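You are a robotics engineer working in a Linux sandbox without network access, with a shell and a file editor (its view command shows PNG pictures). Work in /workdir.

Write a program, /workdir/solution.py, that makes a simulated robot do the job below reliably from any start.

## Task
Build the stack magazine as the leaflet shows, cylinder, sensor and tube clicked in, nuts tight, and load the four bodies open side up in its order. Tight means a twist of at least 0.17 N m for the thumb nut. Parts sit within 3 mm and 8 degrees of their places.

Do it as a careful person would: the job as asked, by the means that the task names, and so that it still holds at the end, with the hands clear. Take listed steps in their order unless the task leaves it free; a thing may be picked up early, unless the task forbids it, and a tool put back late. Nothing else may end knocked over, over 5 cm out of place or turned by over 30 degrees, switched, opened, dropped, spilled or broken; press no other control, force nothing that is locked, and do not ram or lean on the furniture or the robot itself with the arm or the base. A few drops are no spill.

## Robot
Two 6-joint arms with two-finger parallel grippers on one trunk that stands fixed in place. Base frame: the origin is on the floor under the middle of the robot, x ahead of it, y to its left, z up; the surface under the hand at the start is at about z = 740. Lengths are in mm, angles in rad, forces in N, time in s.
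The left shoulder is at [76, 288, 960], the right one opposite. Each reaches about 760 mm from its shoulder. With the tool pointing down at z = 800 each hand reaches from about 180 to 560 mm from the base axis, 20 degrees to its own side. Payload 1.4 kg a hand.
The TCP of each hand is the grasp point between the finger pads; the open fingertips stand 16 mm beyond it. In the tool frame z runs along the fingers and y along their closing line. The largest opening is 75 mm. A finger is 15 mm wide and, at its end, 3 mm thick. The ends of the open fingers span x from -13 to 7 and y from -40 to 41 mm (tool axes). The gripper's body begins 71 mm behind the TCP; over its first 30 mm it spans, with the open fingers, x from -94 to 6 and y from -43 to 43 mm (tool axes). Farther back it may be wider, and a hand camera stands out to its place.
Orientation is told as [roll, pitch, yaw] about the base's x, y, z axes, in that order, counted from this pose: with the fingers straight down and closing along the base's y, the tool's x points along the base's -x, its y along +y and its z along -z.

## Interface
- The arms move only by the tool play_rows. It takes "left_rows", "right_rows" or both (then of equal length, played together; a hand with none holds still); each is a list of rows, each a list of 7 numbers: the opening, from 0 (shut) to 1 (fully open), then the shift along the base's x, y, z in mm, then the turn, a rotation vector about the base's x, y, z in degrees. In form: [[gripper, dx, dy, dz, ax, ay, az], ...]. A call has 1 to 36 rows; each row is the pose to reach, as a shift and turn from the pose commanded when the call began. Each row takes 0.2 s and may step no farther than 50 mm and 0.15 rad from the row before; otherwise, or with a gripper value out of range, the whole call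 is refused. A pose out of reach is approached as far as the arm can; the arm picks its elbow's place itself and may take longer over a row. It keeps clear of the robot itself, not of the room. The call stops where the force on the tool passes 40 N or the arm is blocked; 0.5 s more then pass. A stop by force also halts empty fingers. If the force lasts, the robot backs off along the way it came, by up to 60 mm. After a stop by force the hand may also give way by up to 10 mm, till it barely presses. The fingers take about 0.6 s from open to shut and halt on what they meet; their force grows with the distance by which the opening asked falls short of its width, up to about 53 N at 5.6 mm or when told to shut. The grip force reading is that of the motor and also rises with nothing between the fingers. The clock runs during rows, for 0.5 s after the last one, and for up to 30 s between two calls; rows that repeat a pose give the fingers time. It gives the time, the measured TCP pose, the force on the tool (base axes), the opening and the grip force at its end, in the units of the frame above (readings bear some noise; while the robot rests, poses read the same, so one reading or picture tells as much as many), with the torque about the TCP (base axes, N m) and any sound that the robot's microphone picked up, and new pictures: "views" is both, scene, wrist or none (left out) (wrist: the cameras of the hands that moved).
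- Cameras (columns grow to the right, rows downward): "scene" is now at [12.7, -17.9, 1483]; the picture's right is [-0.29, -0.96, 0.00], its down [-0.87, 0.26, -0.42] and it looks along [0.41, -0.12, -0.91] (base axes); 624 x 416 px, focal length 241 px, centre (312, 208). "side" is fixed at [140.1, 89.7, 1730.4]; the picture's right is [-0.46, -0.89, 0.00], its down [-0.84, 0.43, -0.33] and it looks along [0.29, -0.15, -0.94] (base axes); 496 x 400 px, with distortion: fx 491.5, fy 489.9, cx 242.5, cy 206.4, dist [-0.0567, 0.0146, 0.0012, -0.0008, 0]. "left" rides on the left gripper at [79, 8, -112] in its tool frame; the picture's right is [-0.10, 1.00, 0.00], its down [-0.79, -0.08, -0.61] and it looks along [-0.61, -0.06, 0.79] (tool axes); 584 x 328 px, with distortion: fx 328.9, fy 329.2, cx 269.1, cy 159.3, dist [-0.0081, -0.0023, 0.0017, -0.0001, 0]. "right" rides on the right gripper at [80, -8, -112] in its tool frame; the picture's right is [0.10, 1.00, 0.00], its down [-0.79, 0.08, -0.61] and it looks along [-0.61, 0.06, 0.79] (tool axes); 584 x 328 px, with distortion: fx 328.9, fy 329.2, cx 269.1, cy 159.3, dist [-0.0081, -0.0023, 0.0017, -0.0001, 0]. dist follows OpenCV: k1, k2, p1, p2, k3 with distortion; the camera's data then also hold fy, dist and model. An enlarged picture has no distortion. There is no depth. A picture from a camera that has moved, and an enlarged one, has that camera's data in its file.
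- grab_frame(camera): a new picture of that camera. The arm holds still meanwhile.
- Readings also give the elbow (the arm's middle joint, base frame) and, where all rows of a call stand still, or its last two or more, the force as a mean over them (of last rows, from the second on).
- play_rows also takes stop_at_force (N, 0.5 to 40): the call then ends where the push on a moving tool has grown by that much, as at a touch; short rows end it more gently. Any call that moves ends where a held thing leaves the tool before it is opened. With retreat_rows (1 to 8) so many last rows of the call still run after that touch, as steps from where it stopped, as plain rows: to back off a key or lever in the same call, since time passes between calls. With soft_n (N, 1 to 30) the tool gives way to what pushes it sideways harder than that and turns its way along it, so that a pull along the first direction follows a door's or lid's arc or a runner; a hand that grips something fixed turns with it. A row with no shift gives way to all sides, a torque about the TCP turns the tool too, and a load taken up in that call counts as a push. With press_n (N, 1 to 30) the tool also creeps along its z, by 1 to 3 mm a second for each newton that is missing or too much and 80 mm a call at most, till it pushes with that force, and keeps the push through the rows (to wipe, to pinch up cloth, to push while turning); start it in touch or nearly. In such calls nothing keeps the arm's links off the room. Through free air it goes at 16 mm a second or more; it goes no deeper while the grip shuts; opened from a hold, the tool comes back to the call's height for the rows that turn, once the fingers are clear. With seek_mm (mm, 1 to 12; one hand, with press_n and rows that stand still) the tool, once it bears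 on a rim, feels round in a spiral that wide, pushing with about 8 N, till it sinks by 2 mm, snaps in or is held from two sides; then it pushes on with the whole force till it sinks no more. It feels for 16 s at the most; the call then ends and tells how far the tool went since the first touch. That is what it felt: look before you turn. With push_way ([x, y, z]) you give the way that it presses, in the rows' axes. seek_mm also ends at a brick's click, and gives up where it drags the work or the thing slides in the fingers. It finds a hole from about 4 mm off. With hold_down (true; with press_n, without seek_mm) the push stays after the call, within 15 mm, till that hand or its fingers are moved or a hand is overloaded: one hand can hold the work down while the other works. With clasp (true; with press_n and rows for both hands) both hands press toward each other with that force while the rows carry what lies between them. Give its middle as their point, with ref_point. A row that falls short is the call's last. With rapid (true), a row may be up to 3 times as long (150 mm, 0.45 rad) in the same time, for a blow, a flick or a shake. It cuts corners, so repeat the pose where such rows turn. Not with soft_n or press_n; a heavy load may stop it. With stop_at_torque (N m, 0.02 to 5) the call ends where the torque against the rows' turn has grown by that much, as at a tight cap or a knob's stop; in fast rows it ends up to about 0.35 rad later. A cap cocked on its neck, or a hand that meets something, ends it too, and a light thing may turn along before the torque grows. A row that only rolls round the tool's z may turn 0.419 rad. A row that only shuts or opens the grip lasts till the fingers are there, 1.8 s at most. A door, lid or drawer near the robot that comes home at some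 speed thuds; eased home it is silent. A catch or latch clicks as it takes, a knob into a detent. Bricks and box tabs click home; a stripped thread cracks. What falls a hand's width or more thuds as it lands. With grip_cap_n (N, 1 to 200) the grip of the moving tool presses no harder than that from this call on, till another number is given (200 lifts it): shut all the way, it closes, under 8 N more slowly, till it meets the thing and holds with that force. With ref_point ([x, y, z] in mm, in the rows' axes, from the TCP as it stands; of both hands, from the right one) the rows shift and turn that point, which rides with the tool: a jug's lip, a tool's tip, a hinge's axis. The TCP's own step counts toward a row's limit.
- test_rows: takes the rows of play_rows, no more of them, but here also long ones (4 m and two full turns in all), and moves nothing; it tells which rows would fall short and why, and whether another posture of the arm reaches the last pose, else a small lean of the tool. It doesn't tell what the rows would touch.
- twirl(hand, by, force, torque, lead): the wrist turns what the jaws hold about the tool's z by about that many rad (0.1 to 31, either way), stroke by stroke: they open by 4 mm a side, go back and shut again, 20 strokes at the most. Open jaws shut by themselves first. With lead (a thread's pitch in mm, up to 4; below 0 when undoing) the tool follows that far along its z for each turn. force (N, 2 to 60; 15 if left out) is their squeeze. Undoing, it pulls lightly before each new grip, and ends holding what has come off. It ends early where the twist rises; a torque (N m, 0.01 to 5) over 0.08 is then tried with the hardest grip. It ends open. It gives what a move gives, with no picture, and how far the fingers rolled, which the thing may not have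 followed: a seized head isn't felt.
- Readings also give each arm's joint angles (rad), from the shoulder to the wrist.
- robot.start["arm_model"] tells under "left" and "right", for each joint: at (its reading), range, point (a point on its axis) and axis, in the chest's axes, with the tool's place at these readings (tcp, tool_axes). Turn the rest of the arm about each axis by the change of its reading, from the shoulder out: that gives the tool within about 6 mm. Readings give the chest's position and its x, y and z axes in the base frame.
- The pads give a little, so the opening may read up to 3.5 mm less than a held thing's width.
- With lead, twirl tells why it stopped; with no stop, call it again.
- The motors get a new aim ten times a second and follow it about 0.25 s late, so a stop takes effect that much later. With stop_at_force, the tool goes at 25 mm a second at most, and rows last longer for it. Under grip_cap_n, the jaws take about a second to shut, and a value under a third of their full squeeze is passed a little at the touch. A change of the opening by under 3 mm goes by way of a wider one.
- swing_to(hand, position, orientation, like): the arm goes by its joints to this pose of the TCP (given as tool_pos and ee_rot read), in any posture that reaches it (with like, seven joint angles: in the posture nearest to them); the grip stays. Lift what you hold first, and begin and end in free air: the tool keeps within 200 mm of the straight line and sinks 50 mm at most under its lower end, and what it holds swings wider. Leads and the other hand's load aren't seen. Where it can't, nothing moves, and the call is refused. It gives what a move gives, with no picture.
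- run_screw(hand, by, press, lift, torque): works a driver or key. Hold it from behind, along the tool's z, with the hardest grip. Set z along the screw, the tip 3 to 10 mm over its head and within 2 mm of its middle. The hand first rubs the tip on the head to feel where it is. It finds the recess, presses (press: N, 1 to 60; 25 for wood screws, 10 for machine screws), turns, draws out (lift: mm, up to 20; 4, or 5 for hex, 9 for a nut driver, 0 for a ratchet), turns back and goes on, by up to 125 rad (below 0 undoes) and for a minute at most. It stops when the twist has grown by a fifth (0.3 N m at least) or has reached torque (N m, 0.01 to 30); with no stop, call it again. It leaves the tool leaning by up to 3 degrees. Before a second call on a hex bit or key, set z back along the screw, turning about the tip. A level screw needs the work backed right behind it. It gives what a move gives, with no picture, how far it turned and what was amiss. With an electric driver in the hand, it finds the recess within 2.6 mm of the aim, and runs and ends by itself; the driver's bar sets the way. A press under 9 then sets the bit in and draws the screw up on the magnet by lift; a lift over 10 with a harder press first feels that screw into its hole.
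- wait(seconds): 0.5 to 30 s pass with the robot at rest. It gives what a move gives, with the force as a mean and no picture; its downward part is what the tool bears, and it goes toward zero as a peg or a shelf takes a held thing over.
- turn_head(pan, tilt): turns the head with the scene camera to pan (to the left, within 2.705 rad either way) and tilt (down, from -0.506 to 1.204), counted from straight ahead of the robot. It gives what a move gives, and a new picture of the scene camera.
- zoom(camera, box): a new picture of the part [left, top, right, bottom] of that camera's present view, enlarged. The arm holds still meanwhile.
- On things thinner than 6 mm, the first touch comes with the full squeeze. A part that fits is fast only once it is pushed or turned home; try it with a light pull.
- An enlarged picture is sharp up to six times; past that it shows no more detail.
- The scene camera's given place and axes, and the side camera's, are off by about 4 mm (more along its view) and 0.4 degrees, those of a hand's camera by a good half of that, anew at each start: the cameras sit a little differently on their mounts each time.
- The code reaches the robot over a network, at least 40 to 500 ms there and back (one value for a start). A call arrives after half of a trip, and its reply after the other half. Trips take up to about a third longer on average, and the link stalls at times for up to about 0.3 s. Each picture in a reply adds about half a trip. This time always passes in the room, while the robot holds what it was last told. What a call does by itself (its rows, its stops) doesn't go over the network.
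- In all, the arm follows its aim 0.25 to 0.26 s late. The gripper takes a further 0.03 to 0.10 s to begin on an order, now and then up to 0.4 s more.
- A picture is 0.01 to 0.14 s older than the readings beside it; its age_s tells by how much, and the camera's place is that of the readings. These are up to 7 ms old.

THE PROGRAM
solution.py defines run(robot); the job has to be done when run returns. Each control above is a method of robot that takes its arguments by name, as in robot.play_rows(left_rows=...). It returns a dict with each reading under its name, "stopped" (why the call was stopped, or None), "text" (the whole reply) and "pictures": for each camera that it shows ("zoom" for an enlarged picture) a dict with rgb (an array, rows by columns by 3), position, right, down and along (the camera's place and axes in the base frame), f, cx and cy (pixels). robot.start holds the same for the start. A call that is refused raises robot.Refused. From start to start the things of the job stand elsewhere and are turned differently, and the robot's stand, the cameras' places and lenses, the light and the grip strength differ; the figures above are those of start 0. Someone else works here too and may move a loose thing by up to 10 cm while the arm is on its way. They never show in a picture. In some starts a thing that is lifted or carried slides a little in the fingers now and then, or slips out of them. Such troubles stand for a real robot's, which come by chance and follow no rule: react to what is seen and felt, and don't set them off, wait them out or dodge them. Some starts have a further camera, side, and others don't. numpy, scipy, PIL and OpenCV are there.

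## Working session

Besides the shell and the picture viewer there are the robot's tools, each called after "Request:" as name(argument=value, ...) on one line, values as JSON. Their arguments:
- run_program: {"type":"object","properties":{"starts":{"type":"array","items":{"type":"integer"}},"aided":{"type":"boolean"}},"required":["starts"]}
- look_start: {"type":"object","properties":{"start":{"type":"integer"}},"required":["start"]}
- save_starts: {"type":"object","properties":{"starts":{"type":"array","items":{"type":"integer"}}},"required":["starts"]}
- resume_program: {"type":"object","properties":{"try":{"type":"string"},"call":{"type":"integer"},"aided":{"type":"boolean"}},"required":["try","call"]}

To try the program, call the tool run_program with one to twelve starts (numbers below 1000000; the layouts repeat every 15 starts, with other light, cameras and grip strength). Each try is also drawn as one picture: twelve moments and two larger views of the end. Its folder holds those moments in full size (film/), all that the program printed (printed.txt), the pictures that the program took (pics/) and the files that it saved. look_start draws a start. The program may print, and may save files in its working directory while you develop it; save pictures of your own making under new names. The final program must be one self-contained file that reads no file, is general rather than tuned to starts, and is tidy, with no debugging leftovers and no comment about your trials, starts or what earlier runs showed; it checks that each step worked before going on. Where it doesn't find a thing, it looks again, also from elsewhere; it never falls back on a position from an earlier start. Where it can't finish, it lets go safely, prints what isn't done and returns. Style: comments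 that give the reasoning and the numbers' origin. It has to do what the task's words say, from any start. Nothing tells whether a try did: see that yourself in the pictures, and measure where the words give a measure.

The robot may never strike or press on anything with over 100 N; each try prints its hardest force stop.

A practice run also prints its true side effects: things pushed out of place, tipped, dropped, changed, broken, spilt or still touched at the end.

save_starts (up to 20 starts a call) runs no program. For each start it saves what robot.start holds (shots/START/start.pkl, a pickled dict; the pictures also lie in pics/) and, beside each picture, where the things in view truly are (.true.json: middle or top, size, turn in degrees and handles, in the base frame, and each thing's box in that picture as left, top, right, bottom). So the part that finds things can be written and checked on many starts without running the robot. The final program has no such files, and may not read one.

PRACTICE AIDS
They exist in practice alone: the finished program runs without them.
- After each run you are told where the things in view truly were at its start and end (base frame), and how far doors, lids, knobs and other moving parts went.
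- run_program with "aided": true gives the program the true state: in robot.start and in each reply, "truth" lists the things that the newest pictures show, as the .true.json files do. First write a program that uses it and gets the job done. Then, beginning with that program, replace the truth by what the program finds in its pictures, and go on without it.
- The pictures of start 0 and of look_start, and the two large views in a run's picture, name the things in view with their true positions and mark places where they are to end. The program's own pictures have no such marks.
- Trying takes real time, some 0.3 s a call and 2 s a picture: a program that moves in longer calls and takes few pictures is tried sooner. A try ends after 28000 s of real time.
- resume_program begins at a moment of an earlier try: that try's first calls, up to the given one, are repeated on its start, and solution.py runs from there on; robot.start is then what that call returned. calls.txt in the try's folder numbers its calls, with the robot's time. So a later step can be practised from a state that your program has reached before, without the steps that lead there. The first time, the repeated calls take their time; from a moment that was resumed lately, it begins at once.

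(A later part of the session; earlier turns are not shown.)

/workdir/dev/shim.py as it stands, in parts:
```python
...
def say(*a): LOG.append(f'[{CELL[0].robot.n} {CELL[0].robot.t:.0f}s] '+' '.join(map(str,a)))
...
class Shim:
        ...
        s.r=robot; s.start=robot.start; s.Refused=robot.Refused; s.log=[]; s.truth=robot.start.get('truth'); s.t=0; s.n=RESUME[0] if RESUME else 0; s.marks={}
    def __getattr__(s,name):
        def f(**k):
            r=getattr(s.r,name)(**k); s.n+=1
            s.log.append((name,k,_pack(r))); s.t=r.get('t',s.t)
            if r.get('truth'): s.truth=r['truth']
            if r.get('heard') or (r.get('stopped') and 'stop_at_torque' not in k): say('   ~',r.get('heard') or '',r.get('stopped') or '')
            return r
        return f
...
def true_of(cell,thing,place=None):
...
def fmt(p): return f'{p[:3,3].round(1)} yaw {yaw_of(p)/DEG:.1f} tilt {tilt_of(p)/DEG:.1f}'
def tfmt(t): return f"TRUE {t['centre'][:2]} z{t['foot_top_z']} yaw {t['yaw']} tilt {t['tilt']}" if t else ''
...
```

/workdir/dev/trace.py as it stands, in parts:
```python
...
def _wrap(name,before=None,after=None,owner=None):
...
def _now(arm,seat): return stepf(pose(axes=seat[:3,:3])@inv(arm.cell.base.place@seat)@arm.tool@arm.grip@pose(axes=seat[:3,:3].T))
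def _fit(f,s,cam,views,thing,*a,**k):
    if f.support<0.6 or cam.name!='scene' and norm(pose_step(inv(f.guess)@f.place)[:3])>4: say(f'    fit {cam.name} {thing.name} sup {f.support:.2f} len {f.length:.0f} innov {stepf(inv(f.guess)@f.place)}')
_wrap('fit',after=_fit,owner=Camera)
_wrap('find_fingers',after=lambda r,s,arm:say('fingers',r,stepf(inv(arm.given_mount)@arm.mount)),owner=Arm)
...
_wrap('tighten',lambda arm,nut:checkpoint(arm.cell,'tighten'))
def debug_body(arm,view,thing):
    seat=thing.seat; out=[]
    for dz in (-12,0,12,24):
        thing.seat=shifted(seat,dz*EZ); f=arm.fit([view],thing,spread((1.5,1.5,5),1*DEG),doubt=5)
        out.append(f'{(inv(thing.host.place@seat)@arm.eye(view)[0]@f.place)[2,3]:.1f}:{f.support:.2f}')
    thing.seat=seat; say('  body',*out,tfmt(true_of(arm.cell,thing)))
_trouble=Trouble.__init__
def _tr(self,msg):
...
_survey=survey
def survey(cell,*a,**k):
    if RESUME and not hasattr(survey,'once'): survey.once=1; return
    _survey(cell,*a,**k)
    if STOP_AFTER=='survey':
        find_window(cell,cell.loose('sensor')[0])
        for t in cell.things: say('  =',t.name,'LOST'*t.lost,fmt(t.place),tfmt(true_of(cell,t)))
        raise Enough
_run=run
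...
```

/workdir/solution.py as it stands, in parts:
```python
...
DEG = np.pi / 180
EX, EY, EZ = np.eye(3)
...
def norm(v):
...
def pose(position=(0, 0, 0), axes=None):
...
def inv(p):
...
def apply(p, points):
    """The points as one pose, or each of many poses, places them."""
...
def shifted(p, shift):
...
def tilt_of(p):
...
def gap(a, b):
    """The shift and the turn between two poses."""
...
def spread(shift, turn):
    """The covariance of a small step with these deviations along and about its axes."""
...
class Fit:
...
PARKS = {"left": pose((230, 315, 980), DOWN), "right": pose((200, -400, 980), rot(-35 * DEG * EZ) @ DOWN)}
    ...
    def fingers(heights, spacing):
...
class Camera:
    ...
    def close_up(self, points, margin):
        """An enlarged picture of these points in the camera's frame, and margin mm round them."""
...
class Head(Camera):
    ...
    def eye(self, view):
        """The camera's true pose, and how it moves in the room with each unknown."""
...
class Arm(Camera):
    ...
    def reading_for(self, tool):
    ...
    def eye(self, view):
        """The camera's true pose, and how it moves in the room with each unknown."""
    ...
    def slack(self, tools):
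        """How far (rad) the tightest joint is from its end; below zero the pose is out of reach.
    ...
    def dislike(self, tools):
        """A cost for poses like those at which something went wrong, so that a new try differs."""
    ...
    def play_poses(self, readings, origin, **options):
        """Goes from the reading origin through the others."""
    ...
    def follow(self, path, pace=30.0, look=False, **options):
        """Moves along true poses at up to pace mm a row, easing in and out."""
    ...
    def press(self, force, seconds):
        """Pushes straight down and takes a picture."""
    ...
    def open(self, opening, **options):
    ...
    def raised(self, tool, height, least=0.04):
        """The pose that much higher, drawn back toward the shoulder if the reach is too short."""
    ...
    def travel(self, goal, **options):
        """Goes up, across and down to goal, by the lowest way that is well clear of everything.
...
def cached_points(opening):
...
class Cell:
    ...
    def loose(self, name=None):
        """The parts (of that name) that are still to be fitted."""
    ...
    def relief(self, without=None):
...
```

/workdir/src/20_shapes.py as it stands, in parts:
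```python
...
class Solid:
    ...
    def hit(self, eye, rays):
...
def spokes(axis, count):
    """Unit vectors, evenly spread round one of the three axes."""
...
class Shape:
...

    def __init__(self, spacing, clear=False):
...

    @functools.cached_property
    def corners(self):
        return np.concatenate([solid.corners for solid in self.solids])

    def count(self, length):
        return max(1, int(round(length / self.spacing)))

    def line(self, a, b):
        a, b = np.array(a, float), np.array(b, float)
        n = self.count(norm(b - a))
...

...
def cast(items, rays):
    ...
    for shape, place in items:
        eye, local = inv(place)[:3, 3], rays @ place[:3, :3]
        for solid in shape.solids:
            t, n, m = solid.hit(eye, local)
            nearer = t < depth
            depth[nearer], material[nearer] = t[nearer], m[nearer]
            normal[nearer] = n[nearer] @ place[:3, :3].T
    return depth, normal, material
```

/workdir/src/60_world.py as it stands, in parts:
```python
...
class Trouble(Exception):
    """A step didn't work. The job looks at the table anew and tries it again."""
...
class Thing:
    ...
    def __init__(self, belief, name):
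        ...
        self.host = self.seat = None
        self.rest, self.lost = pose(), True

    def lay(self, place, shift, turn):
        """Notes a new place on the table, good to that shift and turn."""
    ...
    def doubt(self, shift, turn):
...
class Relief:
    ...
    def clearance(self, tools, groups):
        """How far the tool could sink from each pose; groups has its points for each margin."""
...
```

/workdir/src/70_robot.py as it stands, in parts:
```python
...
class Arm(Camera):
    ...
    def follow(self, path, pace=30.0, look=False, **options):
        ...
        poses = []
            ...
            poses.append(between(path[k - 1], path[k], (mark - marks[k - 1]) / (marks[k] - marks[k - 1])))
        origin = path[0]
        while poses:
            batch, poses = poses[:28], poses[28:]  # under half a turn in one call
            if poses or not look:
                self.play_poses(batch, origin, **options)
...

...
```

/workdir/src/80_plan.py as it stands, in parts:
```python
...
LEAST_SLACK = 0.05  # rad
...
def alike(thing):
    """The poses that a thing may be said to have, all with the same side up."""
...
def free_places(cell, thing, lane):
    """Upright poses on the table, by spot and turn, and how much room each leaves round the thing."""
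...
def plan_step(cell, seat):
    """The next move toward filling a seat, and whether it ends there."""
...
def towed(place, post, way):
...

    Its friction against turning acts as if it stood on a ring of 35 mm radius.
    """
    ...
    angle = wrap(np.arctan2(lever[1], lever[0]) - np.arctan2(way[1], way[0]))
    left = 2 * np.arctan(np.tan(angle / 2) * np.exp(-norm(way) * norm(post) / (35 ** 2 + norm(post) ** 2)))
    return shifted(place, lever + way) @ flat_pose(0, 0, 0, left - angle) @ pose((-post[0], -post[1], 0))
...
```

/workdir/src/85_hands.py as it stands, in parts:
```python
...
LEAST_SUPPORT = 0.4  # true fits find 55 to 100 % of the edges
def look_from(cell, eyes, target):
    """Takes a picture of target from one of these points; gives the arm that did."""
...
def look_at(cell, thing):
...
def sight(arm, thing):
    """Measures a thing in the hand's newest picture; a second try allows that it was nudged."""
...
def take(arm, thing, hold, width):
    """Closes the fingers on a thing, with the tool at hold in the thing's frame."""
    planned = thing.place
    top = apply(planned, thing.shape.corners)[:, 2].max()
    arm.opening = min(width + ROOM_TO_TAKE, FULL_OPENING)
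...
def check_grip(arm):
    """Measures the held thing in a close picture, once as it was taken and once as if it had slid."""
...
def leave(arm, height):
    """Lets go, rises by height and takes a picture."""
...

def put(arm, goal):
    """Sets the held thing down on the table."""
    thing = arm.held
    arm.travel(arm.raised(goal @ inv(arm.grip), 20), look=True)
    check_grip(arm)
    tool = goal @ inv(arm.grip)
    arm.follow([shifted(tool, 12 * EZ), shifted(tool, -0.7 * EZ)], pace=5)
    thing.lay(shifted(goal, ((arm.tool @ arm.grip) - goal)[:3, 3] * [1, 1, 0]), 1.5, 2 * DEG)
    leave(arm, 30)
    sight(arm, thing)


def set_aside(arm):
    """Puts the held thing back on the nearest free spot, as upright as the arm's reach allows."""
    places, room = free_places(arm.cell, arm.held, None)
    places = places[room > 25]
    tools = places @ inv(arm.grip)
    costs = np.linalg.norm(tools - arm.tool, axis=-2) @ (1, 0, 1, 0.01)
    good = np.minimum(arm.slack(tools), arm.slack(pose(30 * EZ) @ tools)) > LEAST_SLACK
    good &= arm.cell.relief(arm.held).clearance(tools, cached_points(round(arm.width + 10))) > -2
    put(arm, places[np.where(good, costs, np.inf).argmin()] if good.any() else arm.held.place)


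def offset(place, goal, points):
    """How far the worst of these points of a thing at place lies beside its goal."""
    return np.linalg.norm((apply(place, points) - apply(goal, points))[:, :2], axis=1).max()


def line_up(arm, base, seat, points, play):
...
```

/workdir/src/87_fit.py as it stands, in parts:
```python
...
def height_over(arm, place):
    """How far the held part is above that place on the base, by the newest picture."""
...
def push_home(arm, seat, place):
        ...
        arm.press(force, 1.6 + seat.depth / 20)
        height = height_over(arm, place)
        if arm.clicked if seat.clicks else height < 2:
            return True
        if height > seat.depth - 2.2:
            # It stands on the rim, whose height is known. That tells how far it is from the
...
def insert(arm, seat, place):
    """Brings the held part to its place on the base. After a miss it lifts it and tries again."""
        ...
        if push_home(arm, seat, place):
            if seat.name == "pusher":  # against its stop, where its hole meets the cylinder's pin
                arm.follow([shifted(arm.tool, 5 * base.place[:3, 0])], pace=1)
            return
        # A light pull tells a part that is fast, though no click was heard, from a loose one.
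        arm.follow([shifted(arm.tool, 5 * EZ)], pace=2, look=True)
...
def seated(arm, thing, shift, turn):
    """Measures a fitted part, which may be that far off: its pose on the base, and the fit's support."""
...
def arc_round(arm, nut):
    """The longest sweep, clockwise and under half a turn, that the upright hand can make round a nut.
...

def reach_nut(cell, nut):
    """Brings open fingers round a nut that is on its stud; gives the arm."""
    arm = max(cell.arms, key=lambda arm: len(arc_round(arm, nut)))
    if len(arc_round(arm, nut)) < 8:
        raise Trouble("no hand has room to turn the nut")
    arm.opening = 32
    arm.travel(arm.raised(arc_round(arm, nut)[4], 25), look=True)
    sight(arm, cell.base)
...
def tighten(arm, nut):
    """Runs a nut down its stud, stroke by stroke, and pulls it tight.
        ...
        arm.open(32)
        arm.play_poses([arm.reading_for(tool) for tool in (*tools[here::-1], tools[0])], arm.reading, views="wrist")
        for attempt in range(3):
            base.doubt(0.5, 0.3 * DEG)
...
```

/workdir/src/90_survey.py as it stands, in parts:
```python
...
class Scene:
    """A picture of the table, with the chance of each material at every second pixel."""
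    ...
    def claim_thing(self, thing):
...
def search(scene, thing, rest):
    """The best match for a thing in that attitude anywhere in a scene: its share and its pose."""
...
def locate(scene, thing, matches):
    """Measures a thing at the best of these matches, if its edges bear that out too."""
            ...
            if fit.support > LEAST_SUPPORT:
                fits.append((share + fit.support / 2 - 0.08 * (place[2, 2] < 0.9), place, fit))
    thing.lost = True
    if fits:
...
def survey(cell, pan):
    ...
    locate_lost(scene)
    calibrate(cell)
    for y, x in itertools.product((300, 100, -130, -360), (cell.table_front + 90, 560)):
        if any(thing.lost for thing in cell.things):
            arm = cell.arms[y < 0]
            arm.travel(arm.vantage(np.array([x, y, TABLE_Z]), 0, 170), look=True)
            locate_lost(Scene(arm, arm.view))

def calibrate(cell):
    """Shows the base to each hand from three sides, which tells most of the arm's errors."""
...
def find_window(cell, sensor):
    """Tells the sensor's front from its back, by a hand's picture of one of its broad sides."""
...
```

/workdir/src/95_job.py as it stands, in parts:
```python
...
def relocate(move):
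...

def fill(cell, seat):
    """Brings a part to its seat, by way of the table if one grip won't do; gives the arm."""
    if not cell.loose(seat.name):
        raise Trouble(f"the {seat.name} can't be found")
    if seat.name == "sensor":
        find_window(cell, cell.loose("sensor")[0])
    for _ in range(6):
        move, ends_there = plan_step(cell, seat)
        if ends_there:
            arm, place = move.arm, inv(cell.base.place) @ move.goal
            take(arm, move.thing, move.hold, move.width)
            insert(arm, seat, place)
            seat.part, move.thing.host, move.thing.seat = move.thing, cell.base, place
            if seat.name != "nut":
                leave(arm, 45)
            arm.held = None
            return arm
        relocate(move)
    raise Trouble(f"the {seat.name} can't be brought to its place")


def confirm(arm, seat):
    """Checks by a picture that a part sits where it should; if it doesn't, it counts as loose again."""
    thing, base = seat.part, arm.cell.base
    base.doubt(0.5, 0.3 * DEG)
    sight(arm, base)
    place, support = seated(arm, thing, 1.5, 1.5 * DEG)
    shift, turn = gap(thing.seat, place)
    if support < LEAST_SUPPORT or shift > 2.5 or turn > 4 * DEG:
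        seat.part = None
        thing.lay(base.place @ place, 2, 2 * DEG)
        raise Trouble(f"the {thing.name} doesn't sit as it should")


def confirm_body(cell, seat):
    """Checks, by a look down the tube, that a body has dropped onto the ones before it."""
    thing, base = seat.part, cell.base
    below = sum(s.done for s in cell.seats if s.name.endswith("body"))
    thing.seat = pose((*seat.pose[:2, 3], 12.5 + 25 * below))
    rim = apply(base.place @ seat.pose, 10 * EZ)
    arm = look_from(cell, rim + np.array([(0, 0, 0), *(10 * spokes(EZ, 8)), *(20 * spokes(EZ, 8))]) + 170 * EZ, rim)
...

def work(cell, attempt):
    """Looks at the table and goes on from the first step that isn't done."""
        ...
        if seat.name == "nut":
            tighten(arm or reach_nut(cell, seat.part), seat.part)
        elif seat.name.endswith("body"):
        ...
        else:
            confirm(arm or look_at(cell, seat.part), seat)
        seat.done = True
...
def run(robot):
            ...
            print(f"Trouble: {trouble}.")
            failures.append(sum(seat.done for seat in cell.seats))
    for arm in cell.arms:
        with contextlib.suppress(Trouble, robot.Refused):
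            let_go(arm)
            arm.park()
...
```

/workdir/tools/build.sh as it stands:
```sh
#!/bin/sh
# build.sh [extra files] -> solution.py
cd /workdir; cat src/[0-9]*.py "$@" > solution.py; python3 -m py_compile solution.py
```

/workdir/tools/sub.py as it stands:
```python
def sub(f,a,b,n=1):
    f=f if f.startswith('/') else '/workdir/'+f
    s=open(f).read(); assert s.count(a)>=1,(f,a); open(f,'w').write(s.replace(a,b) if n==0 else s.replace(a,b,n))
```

```bash
cd /workdir; export OMP_NUM_THREADS=1; cat > /tmp/e2.py <<'E'
exec(open('/workdir/tools/sub.py').read())
f='src/20_shapes.py'
sub(f,'''        eye, local = inv(place)[:3, 3], rays @ place[:3, :3]
        for solid in shape.solids:
            t, n, m = solid.hit(eye, local)
            nearer = t < depth
            depth[nearer], material[nearer] = t[nearer], m[nearer]
            normal[nearer] = n[nearer] @ place[:3, :3].T
''','''        eye, local = inv(place)[:3, 3], rays @ place[:3, :3]
        near = np.flatnonzero(np.linalg.norm(np.cross(local, shape.middle - eye), axis=1) < shape.extent)
        for solid in shape.solids if len(near) else ():
            t, n, m = solid.hit(eye, local[near])
            nearer = t < depth[near]
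            depth[near[nearer]], material[near[nearer]] = t[nearer], m[nearer]
            normal[near[nearer]] = n[nearer] @ place[:3, :3].T
''')
sub(f,'''    def count(self, length):''','''    @functools.cached_property
    def middle(self):
        return (self.corners.min(0) + self.corners.max(0)) / 2

    @functools.cached_property
    def extent(self):
        return np.linalg.norm(self.corners - self.middle, axis=1).max() + 1

    def count(self, length):''')
f='src/80_plan.py'
sub(f,"ring of 35 mm radius","ring of 50 mm radius")
sub(f,"(35 ** 2 + norm(post) ** 2)","(50 ** 2 + norm(post) ** 2)")
f='src/60_world.py'
sub(f,"        self.rest, self.lost = pose(), True\n","        self.rest, self.lost = pose(), True\n        self.suspect = False  # it has given trouble, so it may have tumbled\n")
f='src/85_hands.py'
sub(f,'''    planned = thing.place
''','''    planned, thing.suspect = thing.place, True  # till it has been put down again
''')
s=open(f).read()
a=s.index('def put(arm, goal):'); b=s.index('def offset(')
s=s[:a]+'''def put(arm, goal):
    """Sets the held thing down on the table."""
    thing = arm.held
    arm.travel(arm.raised(goal @ inv(arm.grip), 20), look=True)
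    check_grip(arm)
    tool = goal @ inv(arm.grip)
    arm.follow([shifted(tool, 12 * EZ), shifted(tool, -0.7 * EZ)], pace=5)
    thing.lay(shifted(goal, ((arm.tool @ arm.grip) - goal)[:3, 3] * [1, 1, 0]), 1.5, 2 * DEG)
    leave(arm, 30)
    sight(arm, thing)
    thing.suspect = False


def set_aside(arm):
    """Lowers the held thing onto the nearest free spot, by touch, as it may lie askew in the fingers."""
    places, room = free_places(arm.cell, arm.held, None)
    tools = places[room > 25] @ inv(arm.grip)
    costs = np.linalg.norm(tools - arm.tool, axis=-2) @ (1, 0, 1, 0.01)
    good = np.minimum(arm.slack(tools), arm.slack(pose(30 * EZ) @ tools)) > LEAST_SLACK
    good &= arm.cell.relief(arm.held).clearance(tools, cached_points(round(arm.width + 10))) > -2
    tool = tools[np.where(good, costs, np.inf).argmin()] if good.any() else arm.held.place @ inv(arm.grip)
    arm.travel(arm.raised(tool, 30))
    arm.follow([shifted(tool, 18 * EZ)], pace=6)
    arm.press(3, 3)
    leave(arm, 50)


'''+s[b:]
open(f,'w').write(s)
f='src/87_fit.py'
sub(f,'''        height = height_over(arm, place)
        if arm.clicked if seat.clicks else height < 2:
            return True
''','''        if seat.clicks and arm.clicked:
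            return True
        height = height_over(arm, place)
        if height < 2 and not seat.clicks:
            return True
''')
sub(f,'''def reach_nut(cell, nut):
    """Brings open fingers round a nut that is on its stud; gives the arm."""
    arm = max(cell.arms, key=lambda arm: len(arc_round(arm, nut)))
    if len(arc_round(arm, nut)) < 8:
        raise Trouble("no hand has room to turn the nut")
    arm.opening = 32
''','''def reach_nut(cell, nut, holder):
    """Brings round a nut the fingers that can turn it the farthest; gives that arm.
    holder is the arm that has just put the nut on its stud, if any."""
    arm = max(cell.arms, key=lambda arm: len(arc_round(arm, nut)) * (1.4 if arm is holder else 1)
              / (1 + arm.dislike(arc_round(arm, nut)[4:5]).sum()))
    if len(arc_round(arm, nut)) < 8:
        raise Trouble("no hand has room to turn the nut")
    if arm is holder:
        return arm
    if holder:
        leave(holder, 45)
    arm.opening = 32
''')
sub(f,'''        arm.play_poses([arm.reading_for(tool) for tool in (*tools[here::-1], tools[0])], arm.reading, views="wrist")
''','''        arm.follow(tools[here::-1], pace=40, look=True)
''')
f='src/90_survey.py'
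sub(f,'''                fits.append((share + fit.support / 2 - 0.08 * (place[2, 2] < 0.9), place, fit))
''','''                odds = 0 if place[2, 2] > 0.9 else 0.08 if thing.suspect else 0.25  # against its having tumbled
                fits.append((share + fit.support / 2 - odds, place, fit))
''')
sub(f,'''    calibrate(cell)
    for y, x in''','''    calibrate(cell)
    for thing in cell.loose():
        if thing.suspect or tilt_of(thing.place) > 0.5:
            inspect(cell, thing)
    for y, x in''')
sub(f,'''def calibrate(cell):''','''def inspect(cell, thing):
    """Tells from close by how a thing lies; from the head, some attitudes look much alike."""
    arm = look_at(cell, thing)
    scene = Scene(arm, arm.view)
    for other in cell.things:
        if other is not thing and not (other.lost or other.host):
            scene.claim_thing(other)
    locate(scene, thing, [search(scene, thing, rest) for rest in thing.kind.rests])
    thing.suspect = thing.lost


def calibrate(cell):''')
f='src/95_job.py'
s=open(f).read()
a=s.index('def fill(cell'); b=s.index('def work(')
s=s[:a]+'''def fill(cell, seat):
    """Brings a part to its seat, by way of the table if one grip won't do; gives the arm."""
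    if not cell.loose(seat.name):
        raise Trouble(f"the {seat.name} can't be found")
    facing_known = seat.name != "sensor"
    for _ in range(6):
        if not facing_known and tilt_of(cell.loose("sensor")[0].place) < 0.5:
            find_window(cell, cell.loose("sensor")[0])
            facing_known = True
        move, ends_there = plan_step(cell, seat)
        if ends_there:
            arm, place = move.arm, inv(cell.base.place) @ move.goal
            take(arm, move.thing, move.hold, move.width)
            insert(arm, seat, place)
            if seat.name == "pusher":  # against its stop, where its hole meets the cylinder's pin
                arm.follow([shifted(arm.tool, 5 * cell.base.place[:3, 0])], pace=1)
                place = shifted(place, 1.5 * EX)
            seat.part, move.thing.host, move.thing.seat = move.thing, cell.base, place
            arm.held = None
            if seat.name != "nut":
                leave(arm, 45)
            return arm
        relocate(move)
    raise Trouble(f"the {seat.name} can't be brought to its place")


def confirm(cell, arm, seat):
    """Checks by pictures, from up to three sides, that a part sits where it should. If it doesn't,
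    it counts as loose again."""
    thing, base = seat.part, cell.base
    for _ in range(3):
        arm = arm or look_at(cell, thing)
        base.doubt(0.5, 0.3 * DEG)
        sight(arm, base)
        place, support = seated(arm, thing, 1.5, 1.5 * DEG)
        shift, turn = gap(thing.seat, place)
        if support > LEAST_SUPPORT and shift < 2.5 and turn < 4 * DEG:
            return
        arm.mishaps.append(arm.tool)
        arm = None
    seat.part = None
    thing.lay(base.place @ place, 2, 2 * DEG)
    raise Trouble(f"the {thing.name} doesn't sit as it should")


def confirm_body(cell, seat):
    """Checks, by a look down the tube, that a body has dropped onto the ones before it."""
    thing, base = seat.part, cell.base
    below = sum(s.done for s in cell.seats if s.name.endswith("body"))
    bottom = pose((*seat.pose[:2, 3], 12.5 + 25 * below))
    for _ in range(3):
        rim = apply(base.place @ seat.pose, 10 * EZ)
        arm = look_from(cell, rim + np.array([(0, 0, 0), *(10 * spokes(EZ, 8)), *(20 * spokes(EZ, 8))]) + 170 * EZ, rim)
        sight(arm, base)
        view = arm.close_up(apply(inv(arm.eye(arm.view)[0]), rim + 24 * spokes(EZ, 8)), 10)
        found = []  # its size in the picture tells how high it is
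        for height in range(0, 105 - 25 * below, 12):
            thing.seat = shifted(bottom, height * EZ)
            fit = arm.fit(view, thing, spread((1.5, 1.5, 5), 1 * DEG), doubt=5)
            found.append((fit.support, (inv(base.place @ bottom) @ arm.eye(view)[0] @ fit.place)[2, 3]))
        thing.seat = bottom
        support, height = max(found)
        if support > LEAST_SUPPORT and abs(height) < 8:
            return
        arm.mishaps.append(arm.tool)
    raise Trouble(f"the {thing.name} isn't seen on the stack")


'''+s[b:]
open(f,'w').write(s)
sub(f,"tighten(arm or reach_nut(cell, seat.part), seat.part)","tighten(reach_nut(cell, seat.part, arm), seat.part)")
sub(f,"confirm(arm or look_at(cell, seat.part), seat)","confirm(cell, arm, seat)")
sub(f,'''            failures.append(sum(seat.done for seat in cell.seats))
''','''            failures.append(sum(seat.done for seat in cell.seats))
            for arm in cell.arms:
                arm.mishaps += [] if arm.errand is PARKS[arm.name] else [arm.errand]
''')
sub('src/87_fit.py','''            if seat.name == "pusher":  # against its stop, where its hole meets the cylinder's pin
                arm.follow([shifted(arm.tool, 5 * base.place[:3, 0])], pace=1)
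            return
''','''            return
''')
f='dev/trace.py'
sub(f," len {f.length:.0f}","")
s=open(f).read(); a=s.index('def debug_body'); b=s.index('_trouble=')
s=s[:a]+'''_wrap('inspect',after=lambda r,s,cell,t:say('  inspect',t.name,'LOST'*t.lost,fmt(t.place),tfmt(true_of(cell,t))))
_wrap('set_aside',lambda arm:say('  set aside',arm.held.name))
_wrap('reach_nut',after=lambda r,s,cell,nut,h:say('  nut arm',r.name,[len(arc_round(a,nut)) for a in cell.arms]))
'''+s[b:]
s=s.replace("    _survey(cell,*a,**k)\n","    _survey(cell,*a,**k)\n    for t in cell.things:\n        q=true_of(cell,t)\n        if not t.host and (t.lost or q and (norm(np.subtract(q['centre'][:2],t.corners.mean(0)[:2]))>22 or abs(q['tilt']-tilt_of(t.place)/DEG)>10)): say('  SURVEY?',t.name,'LOST'*t.lost,fmt(t.place),tfmt(q))\n")
s=s.replace("def _fit(f,s,cam,views,thing,*a,**k):\n    if ","def _fit(f,s,cam,views,thing,*a,**k):\n    if thing.host and thing.name.endswith('body'): say(f'    stack {thing.name} sup {f.support:.2f} z {(inv(thing.host.place)@cam.eye(views)[0]@f.place)[2,3]:.1f}') if f.support>0.45 else 0\n    elif ")
open(f,'w').write(s)
E
python3 /tmp/e2.py; sed -i 's/^    def __getattr__(s,name):/    def __getattr__(s,name):/; s/            r=getattr(s.r,name)(\*\*k); s.n+=1/            try: r=getattr(s.r,name)(**k)\n            except s.Refused as e: say("!!!!! REFUSED",e,"<"," ".join(f.name for f in traceback.extract_stack()[-7:-1])); raise\n            s.n+=1/' dev/shim.py; sed -i "s/if r.get('heard') or (r.get('stopped')/for key in r:\n                if 'out of reach' in key: say('   ~',key[:5],r[key][:150])\n            if r.get('heard') or (r.get('stopped')/" dev/shim.py; tools/build.sh dev/shim.py dev/trace.py; sed -n 14,26p dev/shim.py; python3 /tmp/t1.py | tail -3; python3 -m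 pyflakes solution.py 2>&1 | head
```

```text
    def __getattr__(s,name):
        def f(**k):
            try: r=getattr(s.r,name)(**k)
            except s.Refused as e: say("!!!!! REFUSED",e,"<"," ".join(f.name for f in traceback.extract_stack()[-7:-1])); raise
            s.n+=1
            s.log.append((name,k,_pack(r))); s.t=r.get('t',s.t)
            if r.get('truth'): s.truth=r['truth']
            for key in r:
                if 'out of reach' in key: say('   ~',key[:5],r[key][:150])
            if r.get('heard') or (r.get('stopped') and 'stop_at_torque' not in k): say('   ~',r.get('heard') or '',r.get('stopped') or '')
            return r
        return f
    def save(s):
464 0.74 346 [ 1.1 -0.4 -0.9] [-0.2  0.1  0. ] | body [-3.6  2.1  9. ] 0.8s
468 0.74 353 [ 0.2 -0.2 -0. ] [-0.   0.1  0. ] | body [-0.2  0.2 14.9] 0.8s
470 0.71 365 [0.5 0.2 0.1] [-0.   0.1 -0. ] | body [ 0.6 -0.2  0.5] 1.0s
python3.13: No module named pyflakes
```

```bash
cd /workdir; python3 - <<'E'
exec(open('/workdir/tools/sub.py').read())
sub('src/70_robot.py','''        origin = path[0]
        while poses:
            batch, poses = poses[:28], poses[28:]  # under half a turn in one call
''','''        origin, most = path[0], min(int(840 / pace), 35)  # rows in one call, for under half a turn
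        while poses:
            batch, poses = poses[:most], poses[most:]
''')
E
tools/build.sh dev/shim.py dev/trace.py
```

```text
(no output)
```

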